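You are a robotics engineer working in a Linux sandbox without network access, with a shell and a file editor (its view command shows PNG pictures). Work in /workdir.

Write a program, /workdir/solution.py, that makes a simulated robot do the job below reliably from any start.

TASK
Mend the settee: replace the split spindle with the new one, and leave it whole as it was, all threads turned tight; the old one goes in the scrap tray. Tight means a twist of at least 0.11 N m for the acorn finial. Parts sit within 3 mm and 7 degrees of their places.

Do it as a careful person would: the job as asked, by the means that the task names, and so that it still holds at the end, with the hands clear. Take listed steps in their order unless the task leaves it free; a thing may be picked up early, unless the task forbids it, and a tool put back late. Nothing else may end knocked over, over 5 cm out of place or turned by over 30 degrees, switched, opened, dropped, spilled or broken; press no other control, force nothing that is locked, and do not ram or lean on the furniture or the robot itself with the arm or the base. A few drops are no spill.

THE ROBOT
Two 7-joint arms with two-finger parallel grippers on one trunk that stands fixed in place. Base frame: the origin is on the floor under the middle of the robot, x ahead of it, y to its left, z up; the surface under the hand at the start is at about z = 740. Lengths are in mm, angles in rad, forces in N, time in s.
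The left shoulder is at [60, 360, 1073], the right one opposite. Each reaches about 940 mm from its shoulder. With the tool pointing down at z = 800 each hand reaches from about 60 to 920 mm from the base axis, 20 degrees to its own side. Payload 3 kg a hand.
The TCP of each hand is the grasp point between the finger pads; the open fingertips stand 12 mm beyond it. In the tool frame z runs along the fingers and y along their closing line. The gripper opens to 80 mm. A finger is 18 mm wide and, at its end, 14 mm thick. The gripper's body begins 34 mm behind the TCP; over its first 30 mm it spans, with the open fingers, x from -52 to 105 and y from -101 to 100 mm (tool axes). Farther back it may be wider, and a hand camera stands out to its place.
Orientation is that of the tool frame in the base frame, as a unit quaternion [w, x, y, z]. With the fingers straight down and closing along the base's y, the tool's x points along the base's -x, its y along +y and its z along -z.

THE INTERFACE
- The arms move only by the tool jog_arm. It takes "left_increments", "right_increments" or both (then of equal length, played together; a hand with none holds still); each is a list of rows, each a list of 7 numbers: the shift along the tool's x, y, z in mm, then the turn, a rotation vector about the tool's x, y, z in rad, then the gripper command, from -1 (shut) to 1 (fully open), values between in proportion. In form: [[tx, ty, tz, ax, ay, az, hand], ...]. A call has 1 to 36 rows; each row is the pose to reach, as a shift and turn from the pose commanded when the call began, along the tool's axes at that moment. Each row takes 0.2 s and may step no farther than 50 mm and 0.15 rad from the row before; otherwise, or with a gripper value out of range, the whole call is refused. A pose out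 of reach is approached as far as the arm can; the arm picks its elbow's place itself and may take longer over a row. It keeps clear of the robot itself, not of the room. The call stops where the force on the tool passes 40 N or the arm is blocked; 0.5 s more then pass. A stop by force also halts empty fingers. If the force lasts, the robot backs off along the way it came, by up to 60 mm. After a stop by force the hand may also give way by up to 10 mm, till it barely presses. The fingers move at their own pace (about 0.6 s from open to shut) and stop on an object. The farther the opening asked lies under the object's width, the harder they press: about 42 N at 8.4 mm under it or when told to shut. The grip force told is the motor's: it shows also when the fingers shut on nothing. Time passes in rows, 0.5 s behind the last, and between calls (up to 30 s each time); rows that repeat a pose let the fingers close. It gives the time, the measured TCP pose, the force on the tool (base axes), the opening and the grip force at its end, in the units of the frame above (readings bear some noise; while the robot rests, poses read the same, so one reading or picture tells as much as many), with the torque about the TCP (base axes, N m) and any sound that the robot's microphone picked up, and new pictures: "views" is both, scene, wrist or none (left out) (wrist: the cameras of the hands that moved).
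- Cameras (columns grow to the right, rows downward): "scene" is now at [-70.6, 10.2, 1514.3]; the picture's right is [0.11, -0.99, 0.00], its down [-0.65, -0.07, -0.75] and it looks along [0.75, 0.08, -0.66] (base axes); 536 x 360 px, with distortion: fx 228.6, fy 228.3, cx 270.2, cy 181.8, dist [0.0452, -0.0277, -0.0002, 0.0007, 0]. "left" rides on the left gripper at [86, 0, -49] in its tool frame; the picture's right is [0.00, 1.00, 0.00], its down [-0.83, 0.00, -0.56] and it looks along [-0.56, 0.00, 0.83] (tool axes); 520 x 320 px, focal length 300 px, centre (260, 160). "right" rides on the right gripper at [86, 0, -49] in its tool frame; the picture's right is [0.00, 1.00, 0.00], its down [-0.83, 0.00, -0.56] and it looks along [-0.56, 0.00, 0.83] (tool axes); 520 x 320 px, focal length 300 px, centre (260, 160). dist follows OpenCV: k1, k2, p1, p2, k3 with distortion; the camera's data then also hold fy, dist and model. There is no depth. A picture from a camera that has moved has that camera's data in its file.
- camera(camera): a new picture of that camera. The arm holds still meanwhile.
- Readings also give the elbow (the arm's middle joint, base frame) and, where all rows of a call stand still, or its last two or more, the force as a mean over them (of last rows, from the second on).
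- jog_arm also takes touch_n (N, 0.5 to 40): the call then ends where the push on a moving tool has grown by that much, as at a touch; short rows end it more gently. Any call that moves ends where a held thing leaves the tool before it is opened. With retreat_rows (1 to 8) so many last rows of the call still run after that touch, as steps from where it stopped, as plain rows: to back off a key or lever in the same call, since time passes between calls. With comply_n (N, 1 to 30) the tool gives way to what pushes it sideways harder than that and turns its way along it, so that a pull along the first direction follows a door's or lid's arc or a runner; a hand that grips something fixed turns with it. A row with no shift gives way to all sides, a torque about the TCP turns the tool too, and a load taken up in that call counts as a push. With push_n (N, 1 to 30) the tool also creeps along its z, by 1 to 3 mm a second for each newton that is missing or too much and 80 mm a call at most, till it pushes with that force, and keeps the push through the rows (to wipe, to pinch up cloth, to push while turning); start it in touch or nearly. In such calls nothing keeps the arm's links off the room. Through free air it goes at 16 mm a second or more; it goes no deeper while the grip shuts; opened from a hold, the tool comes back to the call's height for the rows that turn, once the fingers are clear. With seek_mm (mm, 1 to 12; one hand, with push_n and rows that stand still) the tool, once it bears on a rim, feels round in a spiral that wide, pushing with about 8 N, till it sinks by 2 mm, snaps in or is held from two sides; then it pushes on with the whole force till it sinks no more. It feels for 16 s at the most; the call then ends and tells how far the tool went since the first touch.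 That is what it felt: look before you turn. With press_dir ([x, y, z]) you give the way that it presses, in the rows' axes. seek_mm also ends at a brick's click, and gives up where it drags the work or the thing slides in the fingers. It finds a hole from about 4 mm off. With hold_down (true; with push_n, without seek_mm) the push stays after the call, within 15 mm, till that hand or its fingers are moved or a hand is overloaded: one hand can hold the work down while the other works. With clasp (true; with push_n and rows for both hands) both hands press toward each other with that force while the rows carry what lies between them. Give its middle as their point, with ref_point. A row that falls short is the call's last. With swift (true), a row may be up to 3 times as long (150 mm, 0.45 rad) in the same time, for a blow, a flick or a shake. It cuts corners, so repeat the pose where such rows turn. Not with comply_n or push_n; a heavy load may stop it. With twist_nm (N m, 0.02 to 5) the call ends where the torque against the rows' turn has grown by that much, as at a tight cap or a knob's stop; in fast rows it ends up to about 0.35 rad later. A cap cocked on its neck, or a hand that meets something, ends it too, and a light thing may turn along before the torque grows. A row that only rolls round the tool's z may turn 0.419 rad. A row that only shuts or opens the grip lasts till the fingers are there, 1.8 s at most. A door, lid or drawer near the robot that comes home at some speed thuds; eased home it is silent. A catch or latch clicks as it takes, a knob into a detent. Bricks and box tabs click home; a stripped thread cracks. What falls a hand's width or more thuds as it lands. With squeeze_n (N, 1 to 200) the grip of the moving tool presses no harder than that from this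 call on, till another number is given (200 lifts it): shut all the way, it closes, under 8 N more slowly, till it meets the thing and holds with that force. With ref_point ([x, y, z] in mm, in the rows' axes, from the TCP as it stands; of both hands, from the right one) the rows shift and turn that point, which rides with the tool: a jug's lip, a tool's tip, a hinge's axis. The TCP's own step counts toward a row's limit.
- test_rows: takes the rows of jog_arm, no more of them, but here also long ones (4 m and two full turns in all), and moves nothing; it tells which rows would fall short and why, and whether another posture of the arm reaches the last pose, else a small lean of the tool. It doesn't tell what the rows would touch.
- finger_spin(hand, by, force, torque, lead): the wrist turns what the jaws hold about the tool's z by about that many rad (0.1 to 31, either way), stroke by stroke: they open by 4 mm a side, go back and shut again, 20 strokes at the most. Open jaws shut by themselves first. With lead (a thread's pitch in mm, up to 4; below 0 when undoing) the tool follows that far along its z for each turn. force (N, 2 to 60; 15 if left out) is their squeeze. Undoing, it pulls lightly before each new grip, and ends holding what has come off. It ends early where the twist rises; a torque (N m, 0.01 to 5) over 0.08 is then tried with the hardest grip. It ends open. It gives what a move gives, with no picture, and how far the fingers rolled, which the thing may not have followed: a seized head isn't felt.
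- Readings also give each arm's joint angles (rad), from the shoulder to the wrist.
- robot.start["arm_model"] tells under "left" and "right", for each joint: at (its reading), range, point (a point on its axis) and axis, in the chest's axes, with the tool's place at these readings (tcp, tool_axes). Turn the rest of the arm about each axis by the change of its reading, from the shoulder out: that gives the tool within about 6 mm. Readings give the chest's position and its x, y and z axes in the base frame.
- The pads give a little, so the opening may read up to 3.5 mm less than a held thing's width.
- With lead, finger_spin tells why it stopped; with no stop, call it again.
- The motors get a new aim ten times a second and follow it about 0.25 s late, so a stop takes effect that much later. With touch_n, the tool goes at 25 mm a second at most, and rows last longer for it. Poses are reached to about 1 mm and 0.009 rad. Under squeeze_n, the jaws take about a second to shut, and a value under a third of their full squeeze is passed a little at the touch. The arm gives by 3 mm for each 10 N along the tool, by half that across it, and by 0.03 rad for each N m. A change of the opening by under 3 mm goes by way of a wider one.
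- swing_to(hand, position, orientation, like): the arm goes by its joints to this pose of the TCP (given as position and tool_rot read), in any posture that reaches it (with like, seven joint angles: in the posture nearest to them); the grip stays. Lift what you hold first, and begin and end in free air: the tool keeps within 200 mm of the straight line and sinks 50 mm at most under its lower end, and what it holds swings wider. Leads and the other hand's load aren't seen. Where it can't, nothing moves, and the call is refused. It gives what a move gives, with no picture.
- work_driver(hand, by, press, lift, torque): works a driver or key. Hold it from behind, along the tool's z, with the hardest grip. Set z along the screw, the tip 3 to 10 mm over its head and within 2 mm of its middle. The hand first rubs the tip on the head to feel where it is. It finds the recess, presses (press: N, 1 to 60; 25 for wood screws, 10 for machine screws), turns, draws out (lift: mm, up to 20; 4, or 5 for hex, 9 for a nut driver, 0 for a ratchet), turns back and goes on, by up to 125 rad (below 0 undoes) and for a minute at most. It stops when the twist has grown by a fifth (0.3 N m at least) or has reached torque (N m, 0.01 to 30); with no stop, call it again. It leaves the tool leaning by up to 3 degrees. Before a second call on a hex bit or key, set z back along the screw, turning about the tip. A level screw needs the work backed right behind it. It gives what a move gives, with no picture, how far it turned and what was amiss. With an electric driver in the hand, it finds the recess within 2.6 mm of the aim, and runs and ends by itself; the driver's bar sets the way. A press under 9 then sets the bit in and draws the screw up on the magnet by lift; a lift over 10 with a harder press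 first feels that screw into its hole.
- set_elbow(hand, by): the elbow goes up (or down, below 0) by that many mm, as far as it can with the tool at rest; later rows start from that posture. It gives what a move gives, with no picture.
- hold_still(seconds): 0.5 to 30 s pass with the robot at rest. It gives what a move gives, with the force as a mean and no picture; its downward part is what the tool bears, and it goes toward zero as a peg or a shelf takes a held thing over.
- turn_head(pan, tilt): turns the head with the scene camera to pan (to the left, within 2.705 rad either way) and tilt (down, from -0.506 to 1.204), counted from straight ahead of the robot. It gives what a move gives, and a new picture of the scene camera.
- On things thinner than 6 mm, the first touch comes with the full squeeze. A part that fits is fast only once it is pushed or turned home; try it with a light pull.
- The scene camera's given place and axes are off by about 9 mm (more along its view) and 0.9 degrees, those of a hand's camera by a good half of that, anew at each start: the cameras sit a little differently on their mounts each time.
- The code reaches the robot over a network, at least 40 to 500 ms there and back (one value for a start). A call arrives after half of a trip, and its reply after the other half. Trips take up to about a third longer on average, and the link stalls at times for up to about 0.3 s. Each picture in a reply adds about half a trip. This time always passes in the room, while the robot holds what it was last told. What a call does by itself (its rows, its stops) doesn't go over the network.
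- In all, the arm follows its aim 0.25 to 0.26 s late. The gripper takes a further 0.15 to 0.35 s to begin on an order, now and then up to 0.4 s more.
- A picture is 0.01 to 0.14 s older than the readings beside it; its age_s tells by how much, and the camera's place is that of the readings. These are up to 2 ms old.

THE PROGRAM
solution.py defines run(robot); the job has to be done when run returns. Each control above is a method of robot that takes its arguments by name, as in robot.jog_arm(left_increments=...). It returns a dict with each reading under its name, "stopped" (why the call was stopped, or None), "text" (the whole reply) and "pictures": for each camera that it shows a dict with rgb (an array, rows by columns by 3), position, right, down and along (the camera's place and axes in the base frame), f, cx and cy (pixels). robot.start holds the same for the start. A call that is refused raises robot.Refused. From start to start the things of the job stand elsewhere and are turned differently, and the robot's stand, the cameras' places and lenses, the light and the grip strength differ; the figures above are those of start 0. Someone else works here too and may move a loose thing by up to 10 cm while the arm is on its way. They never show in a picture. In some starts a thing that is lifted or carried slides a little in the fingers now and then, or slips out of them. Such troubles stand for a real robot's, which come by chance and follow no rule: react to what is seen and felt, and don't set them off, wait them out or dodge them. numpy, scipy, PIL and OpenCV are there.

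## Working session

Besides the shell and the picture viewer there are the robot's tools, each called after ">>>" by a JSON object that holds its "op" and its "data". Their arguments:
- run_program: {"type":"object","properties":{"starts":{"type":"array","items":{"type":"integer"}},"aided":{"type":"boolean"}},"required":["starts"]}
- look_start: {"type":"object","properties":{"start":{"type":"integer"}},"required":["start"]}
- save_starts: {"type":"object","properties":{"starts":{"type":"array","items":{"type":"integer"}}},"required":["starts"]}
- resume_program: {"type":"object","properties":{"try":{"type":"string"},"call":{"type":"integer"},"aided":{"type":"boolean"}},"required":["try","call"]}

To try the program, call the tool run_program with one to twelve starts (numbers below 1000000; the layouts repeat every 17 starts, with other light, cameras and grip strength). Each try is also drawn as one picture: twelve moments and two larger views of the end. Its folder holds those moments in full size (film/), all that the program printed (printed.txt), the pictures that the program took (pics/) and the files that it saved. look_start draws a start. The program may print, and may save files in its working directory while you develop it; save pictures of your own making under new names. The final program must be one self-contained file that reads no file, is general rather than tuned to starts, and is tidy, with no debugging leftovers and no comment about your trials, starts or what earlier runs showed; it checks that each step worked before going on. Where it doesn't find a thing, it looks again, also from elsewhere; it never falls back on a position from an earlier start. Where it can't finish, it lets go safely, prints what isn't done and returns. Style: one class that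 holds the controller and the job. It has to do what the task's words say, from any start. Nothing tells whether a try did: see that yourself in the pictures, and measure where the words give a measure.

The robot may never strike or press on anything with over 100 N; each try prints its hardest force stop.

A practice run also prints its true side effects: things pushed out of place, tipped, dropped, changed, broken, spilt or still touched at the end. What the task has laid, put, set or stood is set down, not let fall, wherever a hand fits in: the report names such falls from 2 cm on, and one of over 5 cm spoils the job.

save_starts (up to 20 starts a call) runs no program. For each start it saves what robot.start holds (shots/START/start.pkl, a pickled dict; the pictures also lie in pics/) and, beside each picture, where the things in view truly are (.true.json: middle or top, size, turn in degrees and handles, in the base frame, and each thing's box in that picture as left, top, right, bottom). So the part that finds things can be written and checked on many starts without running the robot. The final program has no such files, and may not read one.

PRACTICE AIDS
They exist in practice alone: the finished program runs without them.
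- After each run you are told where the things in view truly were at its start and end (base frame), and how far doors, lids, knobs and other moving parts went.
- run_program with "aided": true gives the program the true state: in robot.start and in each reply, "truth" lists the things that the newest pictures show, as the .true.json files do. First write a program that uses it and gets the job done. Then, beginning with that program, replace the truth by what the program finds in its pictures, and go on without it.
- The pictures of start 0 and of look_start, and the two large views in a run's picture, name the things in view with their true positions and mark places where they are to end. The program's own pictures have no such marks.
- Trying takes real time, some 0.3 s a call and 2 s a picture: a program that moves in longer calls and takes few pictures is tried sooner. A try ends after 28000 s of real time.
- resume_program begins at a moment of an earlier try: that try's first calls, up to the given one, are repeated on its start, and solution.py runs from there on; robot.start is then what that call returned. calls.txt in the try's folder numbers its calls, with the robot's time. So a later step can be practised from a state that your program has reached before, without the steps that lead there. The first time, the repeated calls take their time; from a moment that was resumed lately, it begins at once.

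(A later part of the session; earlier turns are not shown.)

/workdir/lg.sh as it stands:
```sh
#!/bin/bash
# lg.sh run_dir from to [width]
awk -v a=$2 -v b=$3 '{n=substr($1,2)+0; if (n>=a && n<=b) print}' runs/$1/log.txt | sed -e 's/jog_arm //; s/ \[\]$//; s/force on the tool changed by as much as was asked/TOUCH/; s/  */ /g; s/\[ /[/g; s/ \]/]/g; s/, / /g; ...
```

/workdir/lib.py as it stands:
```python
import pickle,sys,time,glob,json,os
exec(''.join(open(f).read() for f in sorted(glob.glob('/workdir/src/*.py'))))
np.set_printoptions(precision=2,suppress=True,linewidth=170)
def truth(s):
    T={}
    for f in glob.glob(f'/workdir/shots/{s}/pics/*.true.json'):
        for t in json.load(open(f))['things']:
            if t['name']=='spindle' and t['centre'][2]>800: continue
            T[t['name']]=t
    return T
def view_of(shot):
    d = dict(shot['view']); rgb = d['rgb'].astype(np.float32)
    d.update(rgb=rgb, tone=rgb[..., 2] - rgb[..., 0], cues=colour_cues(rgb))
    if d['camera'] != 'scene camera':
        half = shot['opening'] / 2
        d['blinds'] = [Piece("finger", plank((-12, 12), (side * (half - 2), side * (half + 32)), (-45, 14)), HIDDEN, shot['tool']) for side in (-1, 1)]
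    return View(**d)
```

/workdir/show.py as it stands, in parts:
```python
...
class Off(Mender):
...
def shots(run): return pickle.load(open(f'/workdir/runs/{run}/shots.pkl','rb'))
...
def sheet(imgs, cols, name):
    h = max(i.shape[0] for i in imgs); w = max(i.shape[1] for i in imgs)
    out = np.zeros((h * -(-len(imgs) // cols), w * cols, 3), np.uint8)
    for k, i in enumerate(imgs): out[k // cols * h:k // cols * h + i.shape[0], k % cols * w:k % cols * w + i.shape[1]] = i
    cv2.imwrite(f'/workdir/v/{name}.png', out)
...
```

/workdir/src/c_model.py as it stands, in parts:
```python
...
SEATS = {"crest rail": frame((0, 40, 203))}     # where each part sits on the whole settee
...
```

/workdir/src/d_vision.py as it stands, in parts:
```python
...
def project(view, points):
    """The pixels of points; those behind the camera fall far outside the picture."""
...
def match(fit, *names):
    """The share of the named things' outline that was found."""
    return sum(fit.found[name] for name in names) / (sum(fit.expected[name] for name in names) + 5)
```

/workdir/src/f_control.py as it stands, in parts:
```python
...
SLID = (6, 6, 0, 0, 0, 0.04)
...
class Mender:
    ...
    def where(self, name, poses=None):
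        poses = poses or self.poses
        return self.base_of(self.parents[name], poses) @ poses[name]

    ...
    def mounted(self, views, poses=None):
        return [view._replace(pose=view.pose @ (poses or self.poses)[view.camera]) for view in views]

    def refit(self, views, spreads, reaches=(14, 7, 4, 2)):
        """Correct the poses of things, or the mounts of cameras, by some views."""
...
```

View /workdir/v/show.png

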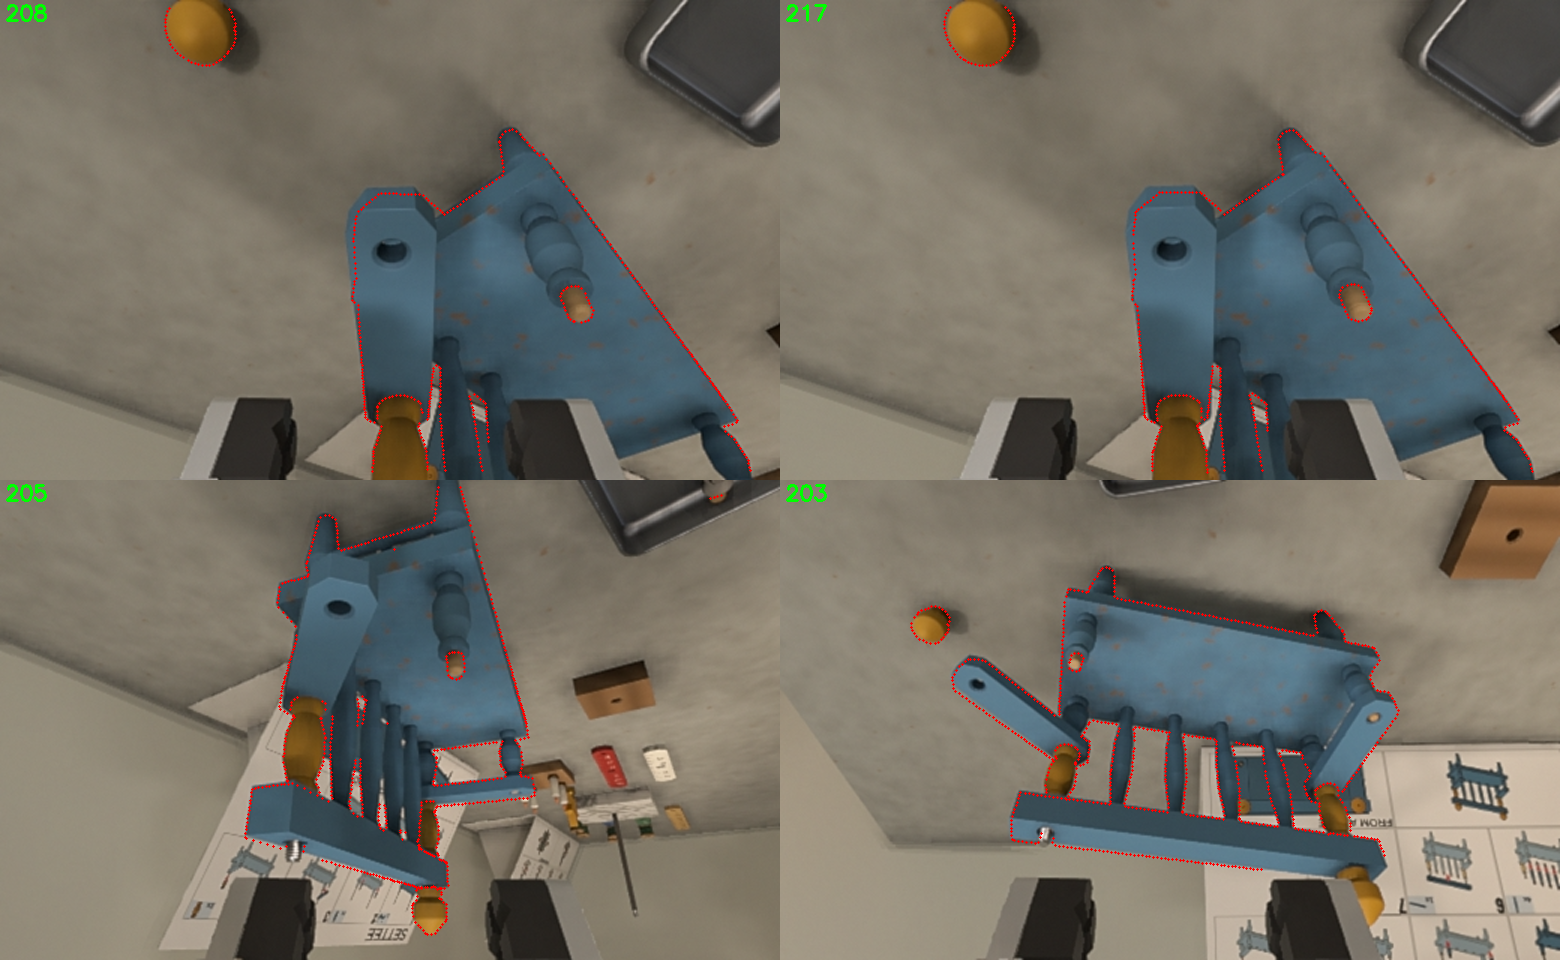

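```bash
cd /workdir && ./lg.sh 026_start46 118 226 230 | grep -v "route\|posture" | head -70
```

```text
#118 t266 r16.2 right [676.3 -102.8 979.7] F [-0.6 -0.3 -0.2] T [0.0 0.01 0.02] op 26.9 w2.30 
#119 t270 r16.9 right [676.9 -102.5 981.1] F [0.1 0.2 0.4] T [0.01 0.0 -0.04] op 26.9 w-2.55 
#120 t272 r17.0 right [676.7 -103.1 987.3] F [0.3 0.5 -0.3] T [0.0 -0.03 -0.01] op 26.9 w-2.55 
#122 t278 r17.1 left [779.4 121.6 1055.6] F [-0.6 -1.2 0.0] T [0.03 0.0 0.01] op 48.0 w0.87 
#124 t282 r17.3 right [677.2 -103.0 1027.3] F [0.0 0.5 0.3] T [0.0 -0.02 0.0] op 26.9 w-2.56 
#125 t290 r17.4 swing_to right [508.3 64.2 949.0] F [-0.1 0.3 -0.1] T [-0.04 -0.02 0.0] op 0.0 w1.49 stopped (right held thing left the tool
#125 t290 r17.4 TROUBLE: RuntimeError('stopped (right hand): the held thing left the tool; the commanded pose is now the measured one') ['take_finial_off' 'stand' 'go']
#125 t290 r17.4 ===== TROUBLE state saved
#127 t295 r17.5 right [508.8 64.0 1009.9] F [0.1 -0.9 -0.7] T [0.01 0.0 0.01] op 36.2 w1.49 
#129 t296 r17.5 refit 1v 0.2s settee 0.99 | settee [688.3 9.2 738.3] r[-0. -0. -116.6] m0.99/334
#131 t299 r17.6 refit 2v 0.5s settee 0.95 | settee [688.2 9.1 738.3] r[-0. -0. -116.6] m0.93/714 | crest rail d[-0. 0. 0.2] m0.98/204 | right bobbin d[0. 0. 0.6] m0.81/76 | right arm rest d[-0. -0. -0.] r[0.2 0. -0.6] m0.90/83 | l
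#135 t306 r17.7 search 2v yellow 0.2s [(0.55 [512.0 -130.0 758.0]) (0.0 [746.0 200.0 758.0])]
#135 t306 r17.7 search 2v yellow 1.2s [(0.66 [518.0 -136.0 752.0]) (0.02 [740.0 212.0 752.0])]
#139 t315 r17.8 search 2v yellow 0.0s [(0.69 [515.0 -130.0 758.0])]
#139 t315 r17.8 search 2v yellow 0.0s [(0.67 [521.0 -136.0 752.0])]
#139 t315 r17.8 refit 2v 0.2s settee 0.91 | right finial [515.9 -129.6 754.7] m0.40/102
#139 t315 r17.8 refit 2v 0.2s settee 0.91 | right finial [520.1 -136. 754.5] r[35.6 84.8 -35.6] m0.37/109
#143 t322 r17.9 search 2v yellow 0.0s [(0.69 [515.0 -130.0 758.0])]
#143 t322 r17.9 search 2v yellow 0.0s [(0.68 [518.0 -124.0 752.0])]
#143 t322 r17.9 refit 2v 0.2s settee 0.94 | right finial [515.2 -130.1 755.1] m0.31/100
#143 t322 r18.0 refit 2v 0.2s settee 0.94 | right finial [515.9 -127.5 752.3] r[-72.9 66.9 72.9] m0.53/112
#147 t326 r18.0 search 3v yellow 0.4s [(0.46 [512.0 -130.0 758.0]) (0.09 [686.0 254.0 758.0])]
#147 t326 r18.1 search 3v yellow 2.4s [(0.49 [518.0 -124.0 752.0]) (0.12 [674.0 254.0 752.0])]
#151 t337 r18.2 search 2v yellow 0.0s [(0.68 [515.0 -130.0 758.0])]
#151 t337 r18.2 search 2v yellow 0.0s [(0.69 [518.0 -124.0 752.0])]
#151 t337 r18.2 refit 2v 0.2s settee 0.94 | right finial [516. -127.8 752.4] r[-52.1 78.7 52.1] m0.48/112
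#151 t337 r18.2 refit 2v 0.2s settee 0.94 | right finial [516.3 -129.9 755.2] m0.28/104
#155 t344 r18.3 search 2v yellow 0.0s [(0.69 [515.0 -130.0 758.0])]
#155 t344 r18.3 search 2v yellow 0.0s [(0.69 [524.0 -133.0 752.0])]
#155 t344 r18.3 refit 2v 0.2s settee 0.93 | right finial [515.7 -129.8 754.9] m0.42/101
#155 t344 r18.3 refit 2v 0.2s settee 0.93 | right finial [522.7 -133.6 754.5] r[16.9 88.8 -16.9] m0.34/103
#159 t352 r18.4 search 2v yellow 0.1s [(0.57 [512.0 -130.0 758.0]) (0.29 [764.0 446.0 758.0])]
#159 t352 r18.5 search 2v yellow 1.5s [(0.68 [512.0 -136.0 752.0]) (0.48 [764.0 446.0 752.0])]
#163 t362 r18.6 search 2v yellow 0.0s [(0.66 [518.0 -133.0 758.0])]
#163 t362 r18.6 search 2v yellow 0.0s [(0.67 [524.0 -127.0 752.0])]
#163 t362 r18.6 refit 2v 0.2s settee 0.97 | right finial [525.1 -126.2 753.] r[-15.3 89.1 15.3] m0.27/100
#163 t362 r18.6 refit 2v 0.2s settee 0.97 | right finial [516.2 -132.3 758.2] m0.30/89
#167 t370 r18.8 search 2v yellow 0.0s [(0.69 [515.0 -130.0 758.0])]
#167 t370 r18.8 search 2v yellow 0.0s [(0.67 [521.0 -136.0 752.0])]
#167 t370 r18.8 refit 2v 0.2s settee 0.93 | right finial [516. -129.8 754.9] m0.41/102
#167 t370 r18.8 refit 2v 0.2s settee 0.93 | right finial [520.7 -136.3 754.3] r[36. 84.7 -36.] m0.37/104
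#172 t381 r18.9 search 2v yellow 0.0s [(0.22 [767.0 437.0 758.0])]
#172 t381 r18.9 search 2v yellow 0.0s [(0.28 [752.0 440.0 752.0])]
#172 t381 r18.9 refit 2v 0.2s settee 0.92 | right finial [756.9 437.5 752.9] r[-99.2 43.6 99.2] m0.15/113
#172 t381 r19.0 refit 2v 0.2s settee 0.92 | right finial [767.5 432.9 758.2] m0.09/108
#176 t390 r19.1 search 2v yellow 0.0s [(0.2 [800.0 479.0 758.0])]
#176 t390 r19.1 search 2v yellow 0.0s [(0.28 [773.0 473.0 752.0])]
#176 t390 r19.1 refit 2v 0.3s settee 0.00 | right finial [774.9 476.5 753.4] r[86.8 56. -86.8] m0.14/106
#176 t390 r19.1 refit 2v 0.2s settee 0.00 | right finial [798.9 480.8 758.5] m0.12/99
#181 t403 r19.3 search 2v yellow 0.1s [(0.61 [512.0 -130.0 758.0]) (0.0 [260.0 -520.0 758.0])]
#181 t403 r19.3 search 2v yellow 1.3s [(0.68 [518.0 -136.0 752.0]) (0.0 [260.0 -520.0 752.0])]
#185 t412 r19.4 search 2v yellow 0.0s [(0.66 [515.0 -130.0 758.0])]
#185 t412 r19.4 search 2v yellow 0.0s [(0.68 [515.0 -136.0 752.0])]
#185 t412 r19.4 refit 2v 0.2s settee 0.83 | right finial [517.4 -135.3 751.9] r[64.8 72. -64.8] m0.35/108
#185 t412 r19.4 refit 2v 0.2s settee 0.83 | right finial [515.7 -129.3 755.1] m0.42/103
#189 t422 r19.6 search 2v yellow 0.0s [(0.68 [515.0 -130.0 758.0])]
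#189 t422 r19.6 search 2v yellow 0.1s [(0.69 [515.0 -136.0 752.0])]
#189 t422 r19.6 refit 2v 0.2s settee 0.93 | right finial [516.6 -135.5 753.2] r[66.7 70.9 -66.7] m0.32/109
#189 t422 r19.6 refit 2v 0.2s settee 0.93 | right finial [515.6 -129.5 755.2] m0.44/102
#194 t430 r19.7 search 2v yellow 0.1s [(0.55 [518.0 -130.0 758.0]) (0.17 [812.0 494.0 758.0])]
#194 t430 r19.8 search 2v yellow 1.2s [(0.61 [524.0 -136.0 752.0]) (0.21 [800.0 452.0 752.0])]
#199 t443 r19.9 search 2v yellow 0.0s [(0.69 [518.0 -130.0 758.0])]
#199 t443 r19.9 search 2v yellow 0.0s [(0.68 [521.0 -124.0 752.0])]
#199 t443 r19.9 refit 2v 0.2s settee 0.92 | right finial [516.5 -129.9 755.9] m0.36/108
#199 t443 r19.9 refit 2v 0.2s settee 0.92 | right finial [517. -127.1 752.2] r[-53.1 78.2 53.1] m0.42/113
#203 t450 r20.0 search 2v yellow 0.0s [(0.69 [515.0 -130.0 758.0])]
#203 t450 r20.0 search 2v yellow 0.0s [(0.67 [524.0 -133.0 752.0])]
#203 t450 r20.1 refit 2v 0.2s settee 0.95 | right finial [516.6 -129.7 755.2] m0.33/101
#203 t450 r20.1 refit 2v 0.2s settee 0.95 | right finial [522.1 -134.3 755.1] r[18.7 88.6 -18.7] m0.37/103
#208 t460 r20.2 search 2v yellow 0.0s [(0.24 [821.0 431.0 758.0])]
```

```bash
cd /workdir && cat > t8.py <<'EOF'
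from show import *
S = shots('026_start46')
imgs=[]
for n in (133,135,137,139,141,143,149,151,153,155,161,163):
    s=min(S,key=lambda s:abs(s['n']-n))
    t=[t for t in s['truth'] if 'finial' in t['name'] and t['centre'][2]<800]
    if n in(137,139): print(t)
    m=Off(s); v=m.mounted([view_of(s)])[0]
    c=project(v,np.array([516,-129,755.])).astype(int)
    img=np.pad(s['view']['rgb'],((50,50),(50,50),(0,0)))[c[1]+10:c[1]+90,c[0]+10:c[0]+90]
    imgs.append(cv2.resize(img,None,fx=4,fy=4,interpolation=cv2.INTER_CUBIC)[...,::-1].copy())
sheet(imgs,4,'show')
EOF
python3 t8.py
```

```text
[{'name': 'acorn finial', 'centre': [516.0, -129.0, 755.0], 'size': [28.0, 28.0, 35.0], 'yaw': 161.0, 'tilt': 135, 'foot_top_z': [729.0, 780.0]}]
[{'name': 'acorn finial', 'centre': [516.0, -129.0, 755.0], 'size': [28.0, 28.0, 35.0], 'yaw': 161.0, 'tilt': 135, 'foot_top_z': [729.0, 780.0]}]
```

View /workdir/v/show.png

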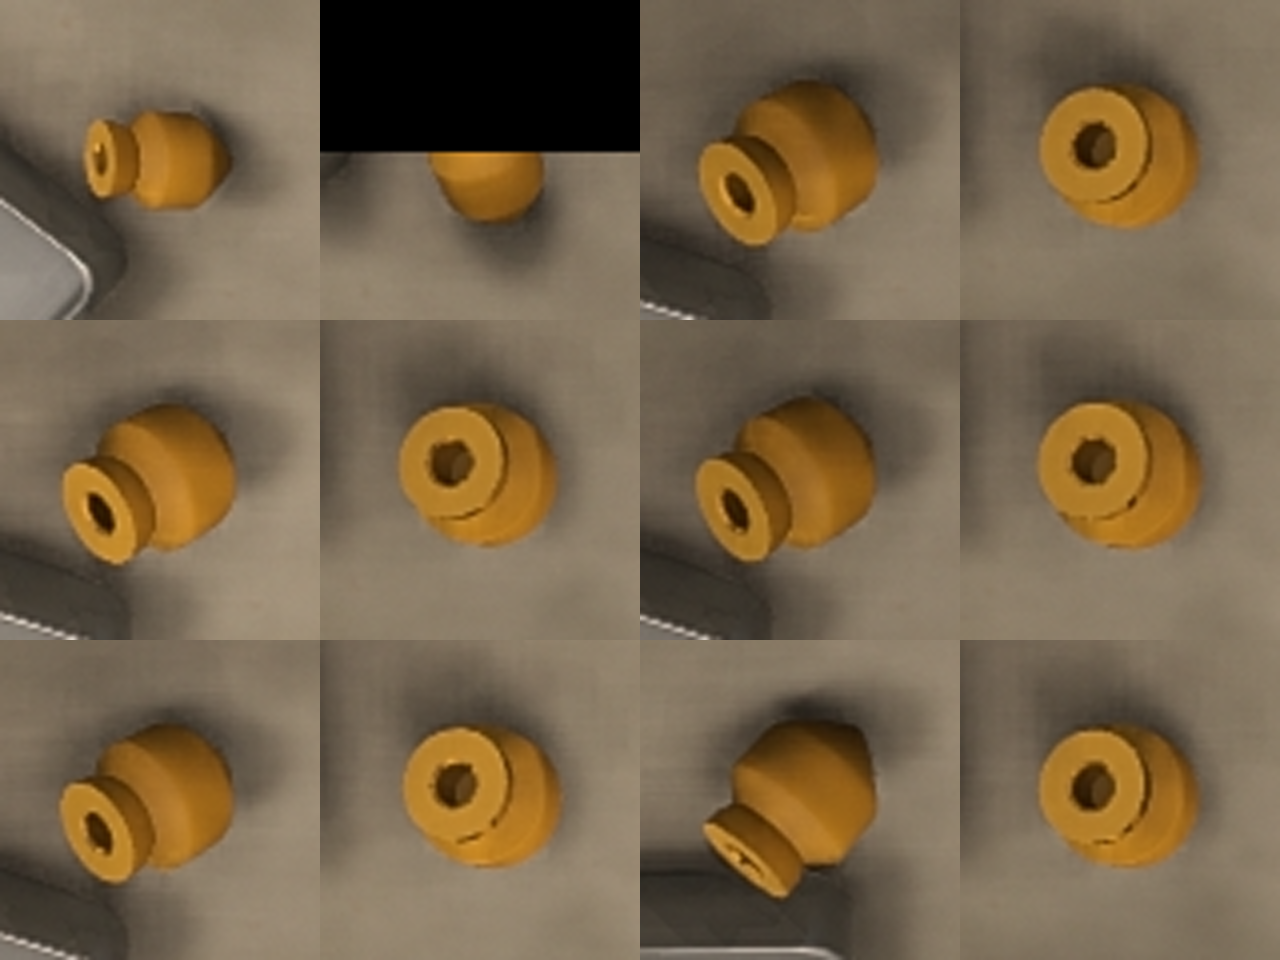

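```bash
cd /workdir && n=$(grep -m1 "TROUBLE:" runs/024_start27/log.txt | sed 's/^#\([0-9]*\).*/\1/'); ./lg.sh 024_start27 $((n-6)) $((n+16)) 200; cat runs/026_start46/printed.txt | head -20; ls runs/026_start46; sed -n 120,130p runs/026_start46/calls.txt | cut -c1-300; cat plan.py | head -120
```

```text
#97 t194 r10.1 right [698.3 -186.8 979.9] F [0.8 -1.0 -0.1] T [-0.02 -0.05 -0.05] op 27.4 w-2.54 row 3 (right TOUCH
#98 t195 r10.3 right [698.7 -186.3 979.9] F [0.3 -0.6 0.7] T [-0.21 -0.01 0.02] op 27.4 w-2.55 
#99 t200 r10.5 right [697.5 -186.8 979.9] F [-0.6 -1.1 -0.3] T [-0.02 0.06 -0.04] op 27.4 w2.31 
#100 t203 r11.1 right [698.5 -186.6 981.3] F [0.4 0.0 -0.1] T [0.04 0.01 -0.02] op 27.4 w-2.55 
#101 t205 r11.2 right [698.8 -186.4 987.5] F [0.6 -0.3 0.0] T [-0.04 0.0 0.04] op 27.4 w-2.55 
#102 t206 r11.2 right [698.1 -186.9 1026.8] F [0.8 1.0 0.2] T [-0.01 0.03 0.0] op 27.4 w-2.57 
#102 t206 r11.3 route 2 legs 0.2s
#103 t209 r11.3 swing_to right [510.8 -450.6 1148.7] F [-1.7 -0.2 0.5] T [0.05 -0.14 -0.03] op 0.1 w-1.15 stopped (right held thing left the tool
#103 t209 r11.3 swing posture off [-0.4 -0.6 0. 2.4 -0. 1.3 -1.2] [-0.3 -0.3 0.1 2.2 0. 1.2 -1.9]
#103 t209 r11.3 TROUBLE: RuntimeError('stopped (right hand): the held thing left the tool; the commanded pose is now the measured one') ['take_finial_off' 'stand' 'go']
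#103 t209 r11.3 ===== TROUBLE state saved
#105 t213 r11.4 right [513.1 -450.2 1208.3] F [0.1 0.3 -0.1] T [-0.01 0.02 0.01] op 36.2 w-1.15 
#107 t218 r11.5 refit 1v 0.2s settee 0.90 | settee [672.8 -76.7 738.3] r[-0. -0. -97.2] m0.88/342
#109 t220 r11.5 refit 2v 0.6s settee 0.86 | settee [672.4 -76.7 738.3] r[-0. -0. -97.3] m0.83/724 | crest rail d[0. 0. 0.] r[-0. -0.1 -0.] m0.93/242 | right bobbin d[-0. 0. 0.3] r[0. 0. -0.] m0.82/80 
#113 t225 r11.6 search 2v yellow 0.1s [(0.63 [626.0 -346.0 758.0]) (0.0 [260.0 -520.0 758.0])]
#113 t225 r11.6 search 2v yellow 1.3s [(0.66 [626.0 -340.0 752.0]) (0.0 [260.0 -520.0 752.0])]
#117 t232 r11.8 search 2v yellow 0.0s [(0.7 [620.0 -349.0 758.0])]
#117 t232 r11.8 search 2v yellow 0.1s [(0.68 [623.0 -337.0 752.0])]
#117 t232 r11.8 refit 2v 0.2s settee 0.76 | right finial [621.6 -347.5 757.6] m0.89/108
#117 t232 r11.8 refit 2v 0.2s settee 0.76 | right finial [621.3 -339.4 754.2] r[-70.6 68.4 70.6] m0.24/122
#117 t232 r11.8 ===== take the near finial off state saved
#119 t234 r11.8 refit 1v 0.2s settee 0.88 | settee [672.4 -76.7 738.3] r[-0. -0. -97.3] m0.85/335
Trying to take the near finial off: stopped (right hand): the held thing left the tool; the commanded pose is now the measured one
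Trying to take the near finial off: the right finial is nowhere to be seen
Trying to take the near finial off: the right finial is nowhere to be seen
Trying to screw the near finial on: the right finial is not where it was
Trying to screw the near finial on: no hand can get at the right finial
Trying to screw the near finial on: the right finial is nowhere to be seen
Trying to screw the near finial on: the right finial is nowhere to be seen
Not done: screw the near finial on; tighten the far finial; put the settee back; check the settee
calls 855 pics 334 time 1828.7
calls.txt
film
film.png
log.txt
pics
printed.txt
shots.pkl
solution.py
state_125.pkl
state_225.pkl
state_326.pkl
state_33.pkl
state_441.pkl
state_466.pkl
state_491.pkl
state_518.pkl
state_539.pkl
state_552.pkl
state_556.pkl
state_639.pkl
state_744.pkl
state_77.pkl
state_852.pkl
state_854.pkl
state_855.pkl
120 271.7 s jog_arm
121 273.0 s jog_arm
122 277.6 s jog_arm
123 281.1 s swing_to
124 282.4 s jog_arm
125 289.8 s swing_to
126 291.3 s jog_arm
127 294.6 s jog_arm
128 296.2 s swing_to
129 296.6 s camera
130 299.4 s swing_to
"""kinematic stand-in for the robot, to check planning on all layouts"""
from lib import *
import inspect as insp, traceback
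class Dummy:
    class Refused(Exception): pass
    def __init__(s, start): s.start = start
class AllFound(dict):
    def __missing__(s, k): return 100
class Plan(Mender):
    def __init__(s, n, verbose=0):
        st = pickle.load(open(f'shots/{n}/start.pkl', 'rb')); s.verbose = verbose; s.n = n
        super().__init__(Dummy(st)); s.now = dict(st); s.calls = 0; s.pics = 0; s.worst = []
    def put(s, hand, T):
        q, e = s.solve(hand, [T])
        if e[0] < 0.03: s.worst.append(('ease', round(float(e[0]), 2), [f.function for f in insp.stack()[2:7]]))
        x, y, z, w = Rotation.from_matrix(T[:3, :3]).as_quat()
        s.now[f'{hand}_position'] = T[:3, 3].copy(); s.now[f'{hand}_tool_rot'] = [w, x, y, z]; s.now[f'{hand}_joint angles'] = q[0]
    def call(s, control, **a):
        s.calls += 1; h = s.hand; s.now['text'] = ''; stack = [f.function for f in insp.stack()[1:8]]
        stopped = None
        if control == 'swing_to':
            w, x, y, z = a['orientation']; s.put(h, frame(a['position'], Rotation.from_quat([x, y, z, w]).as_matrix()))
        elif control == 'jog_arm':
            rows = np.array(a[f'{h}_increments']); assert len(rows) <= 36
            d = np.diff(np.vstack([np.zeros(7), rows]), axis=0); assert norm(d[:, :3], axis=1).max() <= 50
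            if 'roll' in stack or 'regrip' in stack:
                q6 = s.now[f'{h}_joint angles'][6]; w0 = s.wrist(); s.put(h, s.aims[h] @ nudge(rows[-1][:6]))
            else: s.put(h, s.aims[h] @ nudge(rows[-1][:6]))
            op = (rows[-1][6] + 1) * 40
            if op < 1:
                tcp = s.tool(h)[:3, 3]
                near = min([n for n in s.parents if n not in ('settee', 'scrap tray')], key=lambda n: gaps(tcp[None], 0, s.pieces([n]))[0])
                if gaps(tcp[None], 0, s.pieces([near]))[0] < 4:
                    op = 27 if 'finial' in near else 25.4 if 'arm rest' in near else 21 if 'rail' in near else 17.8
            s.now[f'{h}_opening'] = op
            s.now[f'{h}_ft_torque'] = [0, 0, 0.14]; s.now[f"{h}_wrist_force"] = [0, 0, 10]
            if 'twist_nm' in a: stopped = 'twist'
            if 'touch_n' in a and s.expect_touch(stack, a, rows): stopped = 'touch'
        s.now['stopped'] = stopped
        return stopped
    def expect_touch(s, stack, a, rows):
        return ('stand' in stack and a['touch_n'] == 2.5) or ('put_finial_on' in stack and a['touch_n'] == 4)
    def picture(s, camera=None):
        s.pics += 1
        return View('left camera', None, None, None, np.eye(4), None, None, None, [])
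    def refit(s, views, spreads, reaches=None): return Fit(0, AllFound(), AllFound())
    def leave_finial(s, name):
        super().leave_finial(name); st = [f.function for f in insp.stack()]
        z = 2.0 if 'ease_far_finial' in st else 0.0
        s.poses[name] = raised(SEATS[name], z); return z
    def setup(s):
        T = truth(s.n); s.T = T; return T
    def survey(s):
        T = truth(s.n); c = T['settee seat']; s.parents = {}
        pose = frame((*c['centre'][:2], 740), turn(z=np.radians(c['yaw'])))
        s.note('settee', pose)
        for name, seat in SEATS.items(): s.note(name, pose @ seat, 'settee')
        split = 'right' if apply(inv(pose), T['split spindle']['centre'])[0] > 0 else 'left'; sound = 'left' if split == 'right' else 'right'
        s.use('right'); s.go(HOMES['right']); s.use('left'); s.go(HOMES['left'])
        s.sign, s.socket = SIDES[split], SEATS[f"{split} spindle"]
        s.arm_rest, s.bobbin = f"{split} arm rest", f"{split} bobbin"
        s.finial, s.far_finial = f"{split} finial", f"{sound} finial"
        s.note("split spindle", s.where(f"{split} spindle"), "settee"); del s.parents[f"{split} spindle"]
        s.first_place = s.where("settee")
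        t = T['doll scrap tray']; s.note('scrap tray', frame((*t['top'][:2], 740), turn(z=np.radians(t['yaw']))))
        s.note('new spindle', frame(T['spindle']['centre']))
        x, y = [(884,275),(820,425),(828,375),(836,325),(820,275),(825,220),(876,175),(804,225),(796,225),(852,200),(828,225),(820,175),(868,275),(812,125),(924,150),(828,425),(860,150)][s.n]
        s.sheet = [Piece("sheet", SHEET, HIDDEN, frame((x - 10, y, 740)) @ SHEET_LEAN)]
    def hold_settee(s, f):
        super().hold_settee(f); T = inv(s.where('settee')) @ s.tool(s.holder); top = tool_at(apply(s.where("settee"), SEATS[f][:3, 3]), 0)
        s.worst.append((f[0], int(np.degrees(heading_of(T[:3, 2]))), round(float(np.arccos(-T[2, 2])), 2), int(hand_gaps([s.tool(s.holder)], 0, [Piece("hand", HAND_SWEEP, HIDDEN, top)])[0])))
    def follow_tray(s, views): return True
    def examine(s, name, guess):
        s.nearer_hand(guess[:3, 3]); s.look_around(guess[:3, 3], 230, (-0.55, 0.75), (0.55, 0.75)); return True
    def follow_settee(s, views, spreads=None): return True
    def mounted(s, views, poses=None): return views
    def review(s):
        r = super().review()
        st = [f.function for f in insp.stack()]
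        if 'swing_arm_rest_home' in st: s.poses[s.arm_rest] = SEATS[s.arm_rest].copy()
        return r
    def choose(s, options, opening, costs=0.0, hands=None, **limits):
        k = super().choose(options, opening, costs, hands, **limits)
        st = [f.function for f in insp.stack()[1:4]]
        if s.verbose and 'look' not in st: print('   ', st[:2], s.hand, k, s.rate(s.hand, [options[k]], opening, **limits).round(2), s.solve(s.hand, options[k])[1].min().round(2))
        return k
import lib
def fake_sweep(views, marks, places, turns, known=()):
    x, y = places[:, 0], places[:, 1]
    return ((x > 360) & (y > -340) & (y < 380) & (x < 800)).astype(float), None
lib.sweep = fake_sweep
def one(n, verbose=0):
    m = Plan(n, verbose); t = time.time(); hands = []
    for text, step in m.steps():
        try: step(); hands.append(m.hand[0])
        except Exception as e:
            print(n, 'FAIL', text, repr(e), [f.name for f in traceback.extract_tb(e.__traceback__)][1:]); return m
    print(n, 'ok', m.calls, m.pics, ''.join(hands), f'{time.time() - t:.0f}s', m.worst[:3]); return m
if __name__ == '__main__':
    v = 'v' in sys.argv
    for n in [int(a) for a in sys.argv[1:] if a != 'v'] or range(17): one(n, v)
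```

```bash
cd /workdir && for r in runs/02[456]_*; do echo "$r: $(grep "TRUE in hand" $r/log.txt | sed -e 's/.*TRUE in hand //; s/  */ /g; s/acorn finial/F/; s/split spindle/O/; s/spindle/N/; s/\[ /[/g; s/ \]/]/g' | awk '{k=$1; if (k!=p) printf "| %s ", $0; p=k}' | sed 's/tilt/t/g; s/est/e/g' | cut -c1-260)"; done
```

```text
runs/024_start17: | F [-0.8 0.4 2.6] t 0 e [-0. 0. 0.] t 0.1 | O [3.1 -0.3 6.1] t 60 e [3.7 0. 6.2] t 60.1 | N [1.4 -0.4 7.4] t 0 e [2.1 0. 6.9] t 0.4 | F [1.4 -0.2 0.8] t 1 e [0.8 0. -0.7] t 0.2 
runs/024_start18: 
runs/024_start19: | F [-0.3 0.3 0.7] t 0 e [0. 0. 0.] t 0.3 | O [2. -0.2 4.9] t 60 e [2.8 0. 5.6] t 60.3 | N [1.6 -0.5 4.6] t 0 e [1.9 0. 6.6] t 0.4 | F [0.1 -0. 1.8] t 0 e [0.2 0. 0.5] t 0.0 
runs/024_start20: | F [0.1 0.3 1.5] t 0 e [0. 0. -0.] t 0.2 | O [0.7 -0.3 4.7] t 60 e [1.1 0. 4.8] t 60.0 | N [1.2 0.2 4.8] t 0 e [1.7 0. 5.6] t 0.0 | F [0.4 0.1 2.2] t 0 e [-0. 0. 0.2] t 0.0 
runs/024_start21: 
runs/024_start23: | F [-0.1 -0.3 1.7] t 0 e [0. 0. 0.] t 0.1 | O [1.6 -0.5 5.] t 60 e [2.5 0. 5.] t 60.3 | N [2.3 -0.3 4.9] t 0 e [1.8 0. 6.] t 0.1 | F [-0.8 0.2 1.3] t 0 e [-0.2 0. 0.7] t 0.1 
runs/024_start24: | F [0.1 0.5 2.5] t 0 e [0. 0. 0.] t 0.3 | O [3.5 -0.1 3.6] t 60 e [3.6 0. 5.1] t 60.1 | N [4.1 0.1 4.2] t 2 e [2.8 0. 6.3] t 0.3 | F [-3.2 -0.4 -0.1] t 1 e [-1.4 0. -2.] t 0.1 
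runs/024_start25: | F [0.7 0.1 1.2] t 0 e [0. 0. 0.] t 0.1 | O [2.2 0.2 4.7] t 60 e [3.2 0. 5.] t 59.9 | N [2.1 -0.3 4.8] t 1 e [1.3 0. 7.2] t 0.2 | F [-0.3 0.5 0.] t 1 e [0.2 0. -1.6] t 0.2 
runs/024_start27: | O [2.2 -0.4 3.7] t 60 e [2.6 0. 5.2] t 60.1 | N [0.1 0.3 4.4] t 0 e [0.8 0. 6.2] t 0.3 | F [-0.9 0.2 -0.6] t 0 e [-0.7 0. -0.6] t 0.2 
runs/024_start29: | F [-0.9 0.2 1.8] t 0 e [0. 0. 0.] t 0.1 | O [0.6 0.1 5.3] t 60 e [2.1 0. 6.5] t 60.4 | N [-1.1 0.2 7.4] t 0 e [0.6 0. 5.9] t 0.1 | F [-0.9 0.2 0.6] t 0 e [0.2 0. 0.4] t 0.2 
runs/024_start30: | F [-0.7 0.4 1.3] t 0 e [0. 0. 0.] t 0.1 | O [3.7 0. 9.4] t 61 e [2.3 0. 5.5] t 59.8 | N [0.5 0.3 5.] t 0 e [1.5 0. 6.4] t 0.2 | F [0.1 -0.1 1.] t 1 e [-0.2 0. 0.2] t 0.1 
runs/024_start32: | F [-0.1 -0.3 0.6] t 0 e [-0. 0. 0.] t 0.2 | O [1.5 0.1 3.7] t 60 e [2.4 0. 5.2] t 60.5 | N [2.4 0.5 4.4] t 1 e [1.3 0. 6.1] t 0.0 | F [0.1 0.3 -0.1] t 0 e [0.1 0. 0.1] t 0.3 
runs/025_start18: 
runs/025_start20: 
runs/025_start21: 
runs/026_start34: | F [-1.1 0.4 1.7] t 0 e [0. 0. 0.] t 0.2 | O [2.8 -0.1 3.1] t 60 e [2.3 0. 4.5] t 60.1 | N [0.6 -0.5 4.8] t 0 e [2. 0. 5.7] t 0.3 | F [-0.6 0.5 2.6] t 0 e [0.2 0. 1.1] t 0.1 
runs/026_start35: | F [0.2 -0.1 1.6] t 0 e [0. 0. 0.] t 0.3 | O [2.6 -0.3 4.3] t 60 e [2.9 0. 5.7] t 60.3 | N [1.4 -0.4 5.5] t 0 e [1.9 0. 6.4] t 0.0 | F [0.3 0.1 1.4] t 0 e [0.5 0. 0.2] t 0.1 
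runs/026_start38: | F [-1. 0.9 1.7] t 0 e [0. 0. 0.] t 0.1 | O [0.3 -0.6 4.9] t 60 e [-0.3 0. 5.6] t 60.1 | N [0.1 -0.1 7.6] t 0 e [0.5 0. 5.] t 0.2 | F [0. -0.4 0.5] t 1 e [-0.1 0. -0.7] t 0.2 
runs/026_start39: | F [-0.3 -0.1 0.4] t 0 e [-0. 0. 0.] t 0.1 | O [2.3 -0.2 4.1] t 60 e [2.5 0. 5.1] t 59.8 | N [3.3 0.3 4.9] t 0 e [3.8 0. 5.6] t 0.0 | F [0.4 -0.3 1.1] t 0 e [0.3 0. -0.8] t 0.0 
runs/026_start40: | F [0.4 0.1 2.5] t 0 e [0. 0. 0.] t 0.2 | O [1.8 -0.3 4.8] t 61 e [1.7 0. 4.2] t 60.8 | N [1.4 0. 6.8] t 0 e [1.2 0. 6.3] t 0.3 | F [0.5 0.2 2.1] t 0 e [0.7 0. -0.] t 0.2 
runs/026_start43: | F [-1.4 -0.1 2.3] t 0 e [0. 0. 0.] t 0.2 | O [1.8 0.3 7.] t 60 e [2.6 0. 7.5] t 60.2 | N [2.4 -0.3 5.5] t 0 e [2.2 0. 6.2] t 0.2 | F [1. -0.6 1.4] t 0 e [1.2 0. -0.4] t 0.1 
runs/026_start44: | F [1.2 -0.1 1.] t 1 e [0. 0. 0.] t 0.2 | O [2.2 0.2 4.4] t 61 e [3.4 0. 5.9] t 60.4 | N [-0.2 0.1 5.3] t 0 e [2.3 0. 5.8] t 0.3 
runs/026_start45: | F [1.4 0.3 0.6] t 1 e [-0. 0. -0.] t 0.2 | O [1.7 0.1 4.3] t 60 e [2.9 0. 6.5] t 60.0 | N [0.4 -0.3 6.5] t 0 e [1.3 0. 6.7] t 0.1 | F [0.5 -0.2 1.8] t 0 e [0.7 0. 0.2] t 0.1 
runs/026_start46: | O [2.1 0.2 4.3] t 60 e [2.8 0. 5.5] t 60.0 | N [-1.4 -0.1 5.9] t 0 e [-0.4 0. 7.4] t 0.1 
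runs/026_start48: | F [-0.2 0.3 1.6] t 1 e [0. 0. -0.] t 0.3 | O [-0.6 -0.4 5.5] t 60 e [0.3 0. 6.4] t 60.0 | N [2.1 0.2 3.7] t 0 e [3. 0. 4.4] t 0.3 | F [-1.5 -0.1 2.2] t 0 e [-1.5 0. 0.9] t 0.2 
runs/026_start49: | F [-1.6 0.2 0.6] t 1 e [0. 0. 0.] t 0.2 | O [0.2 0.1 3.] t 60 e [1.9 0. 4.7] t 60.0 | N [2.8 -0.2 3.6] t 1 e [2.1 0. 5.4] t 0.3 | F [-0.2 -0.6 1.3] t 0 e [0.1 0. 0.4] t 0.2 
runs/026_start50: | F [1.1 -0.3 1.5] t 0 e [0. 0. 0.] t 0.2 | O [2.6 -1. 3.8] t 61 e [3.2 0. 5.3] t 60.0 | N [1. 0.2 3.1] t 0 e [1.9 0. 4.7] t 0.1 | F [0.2 0.1 1.4] t 1 e [0.3 0. -0.1] t 0.2 
```

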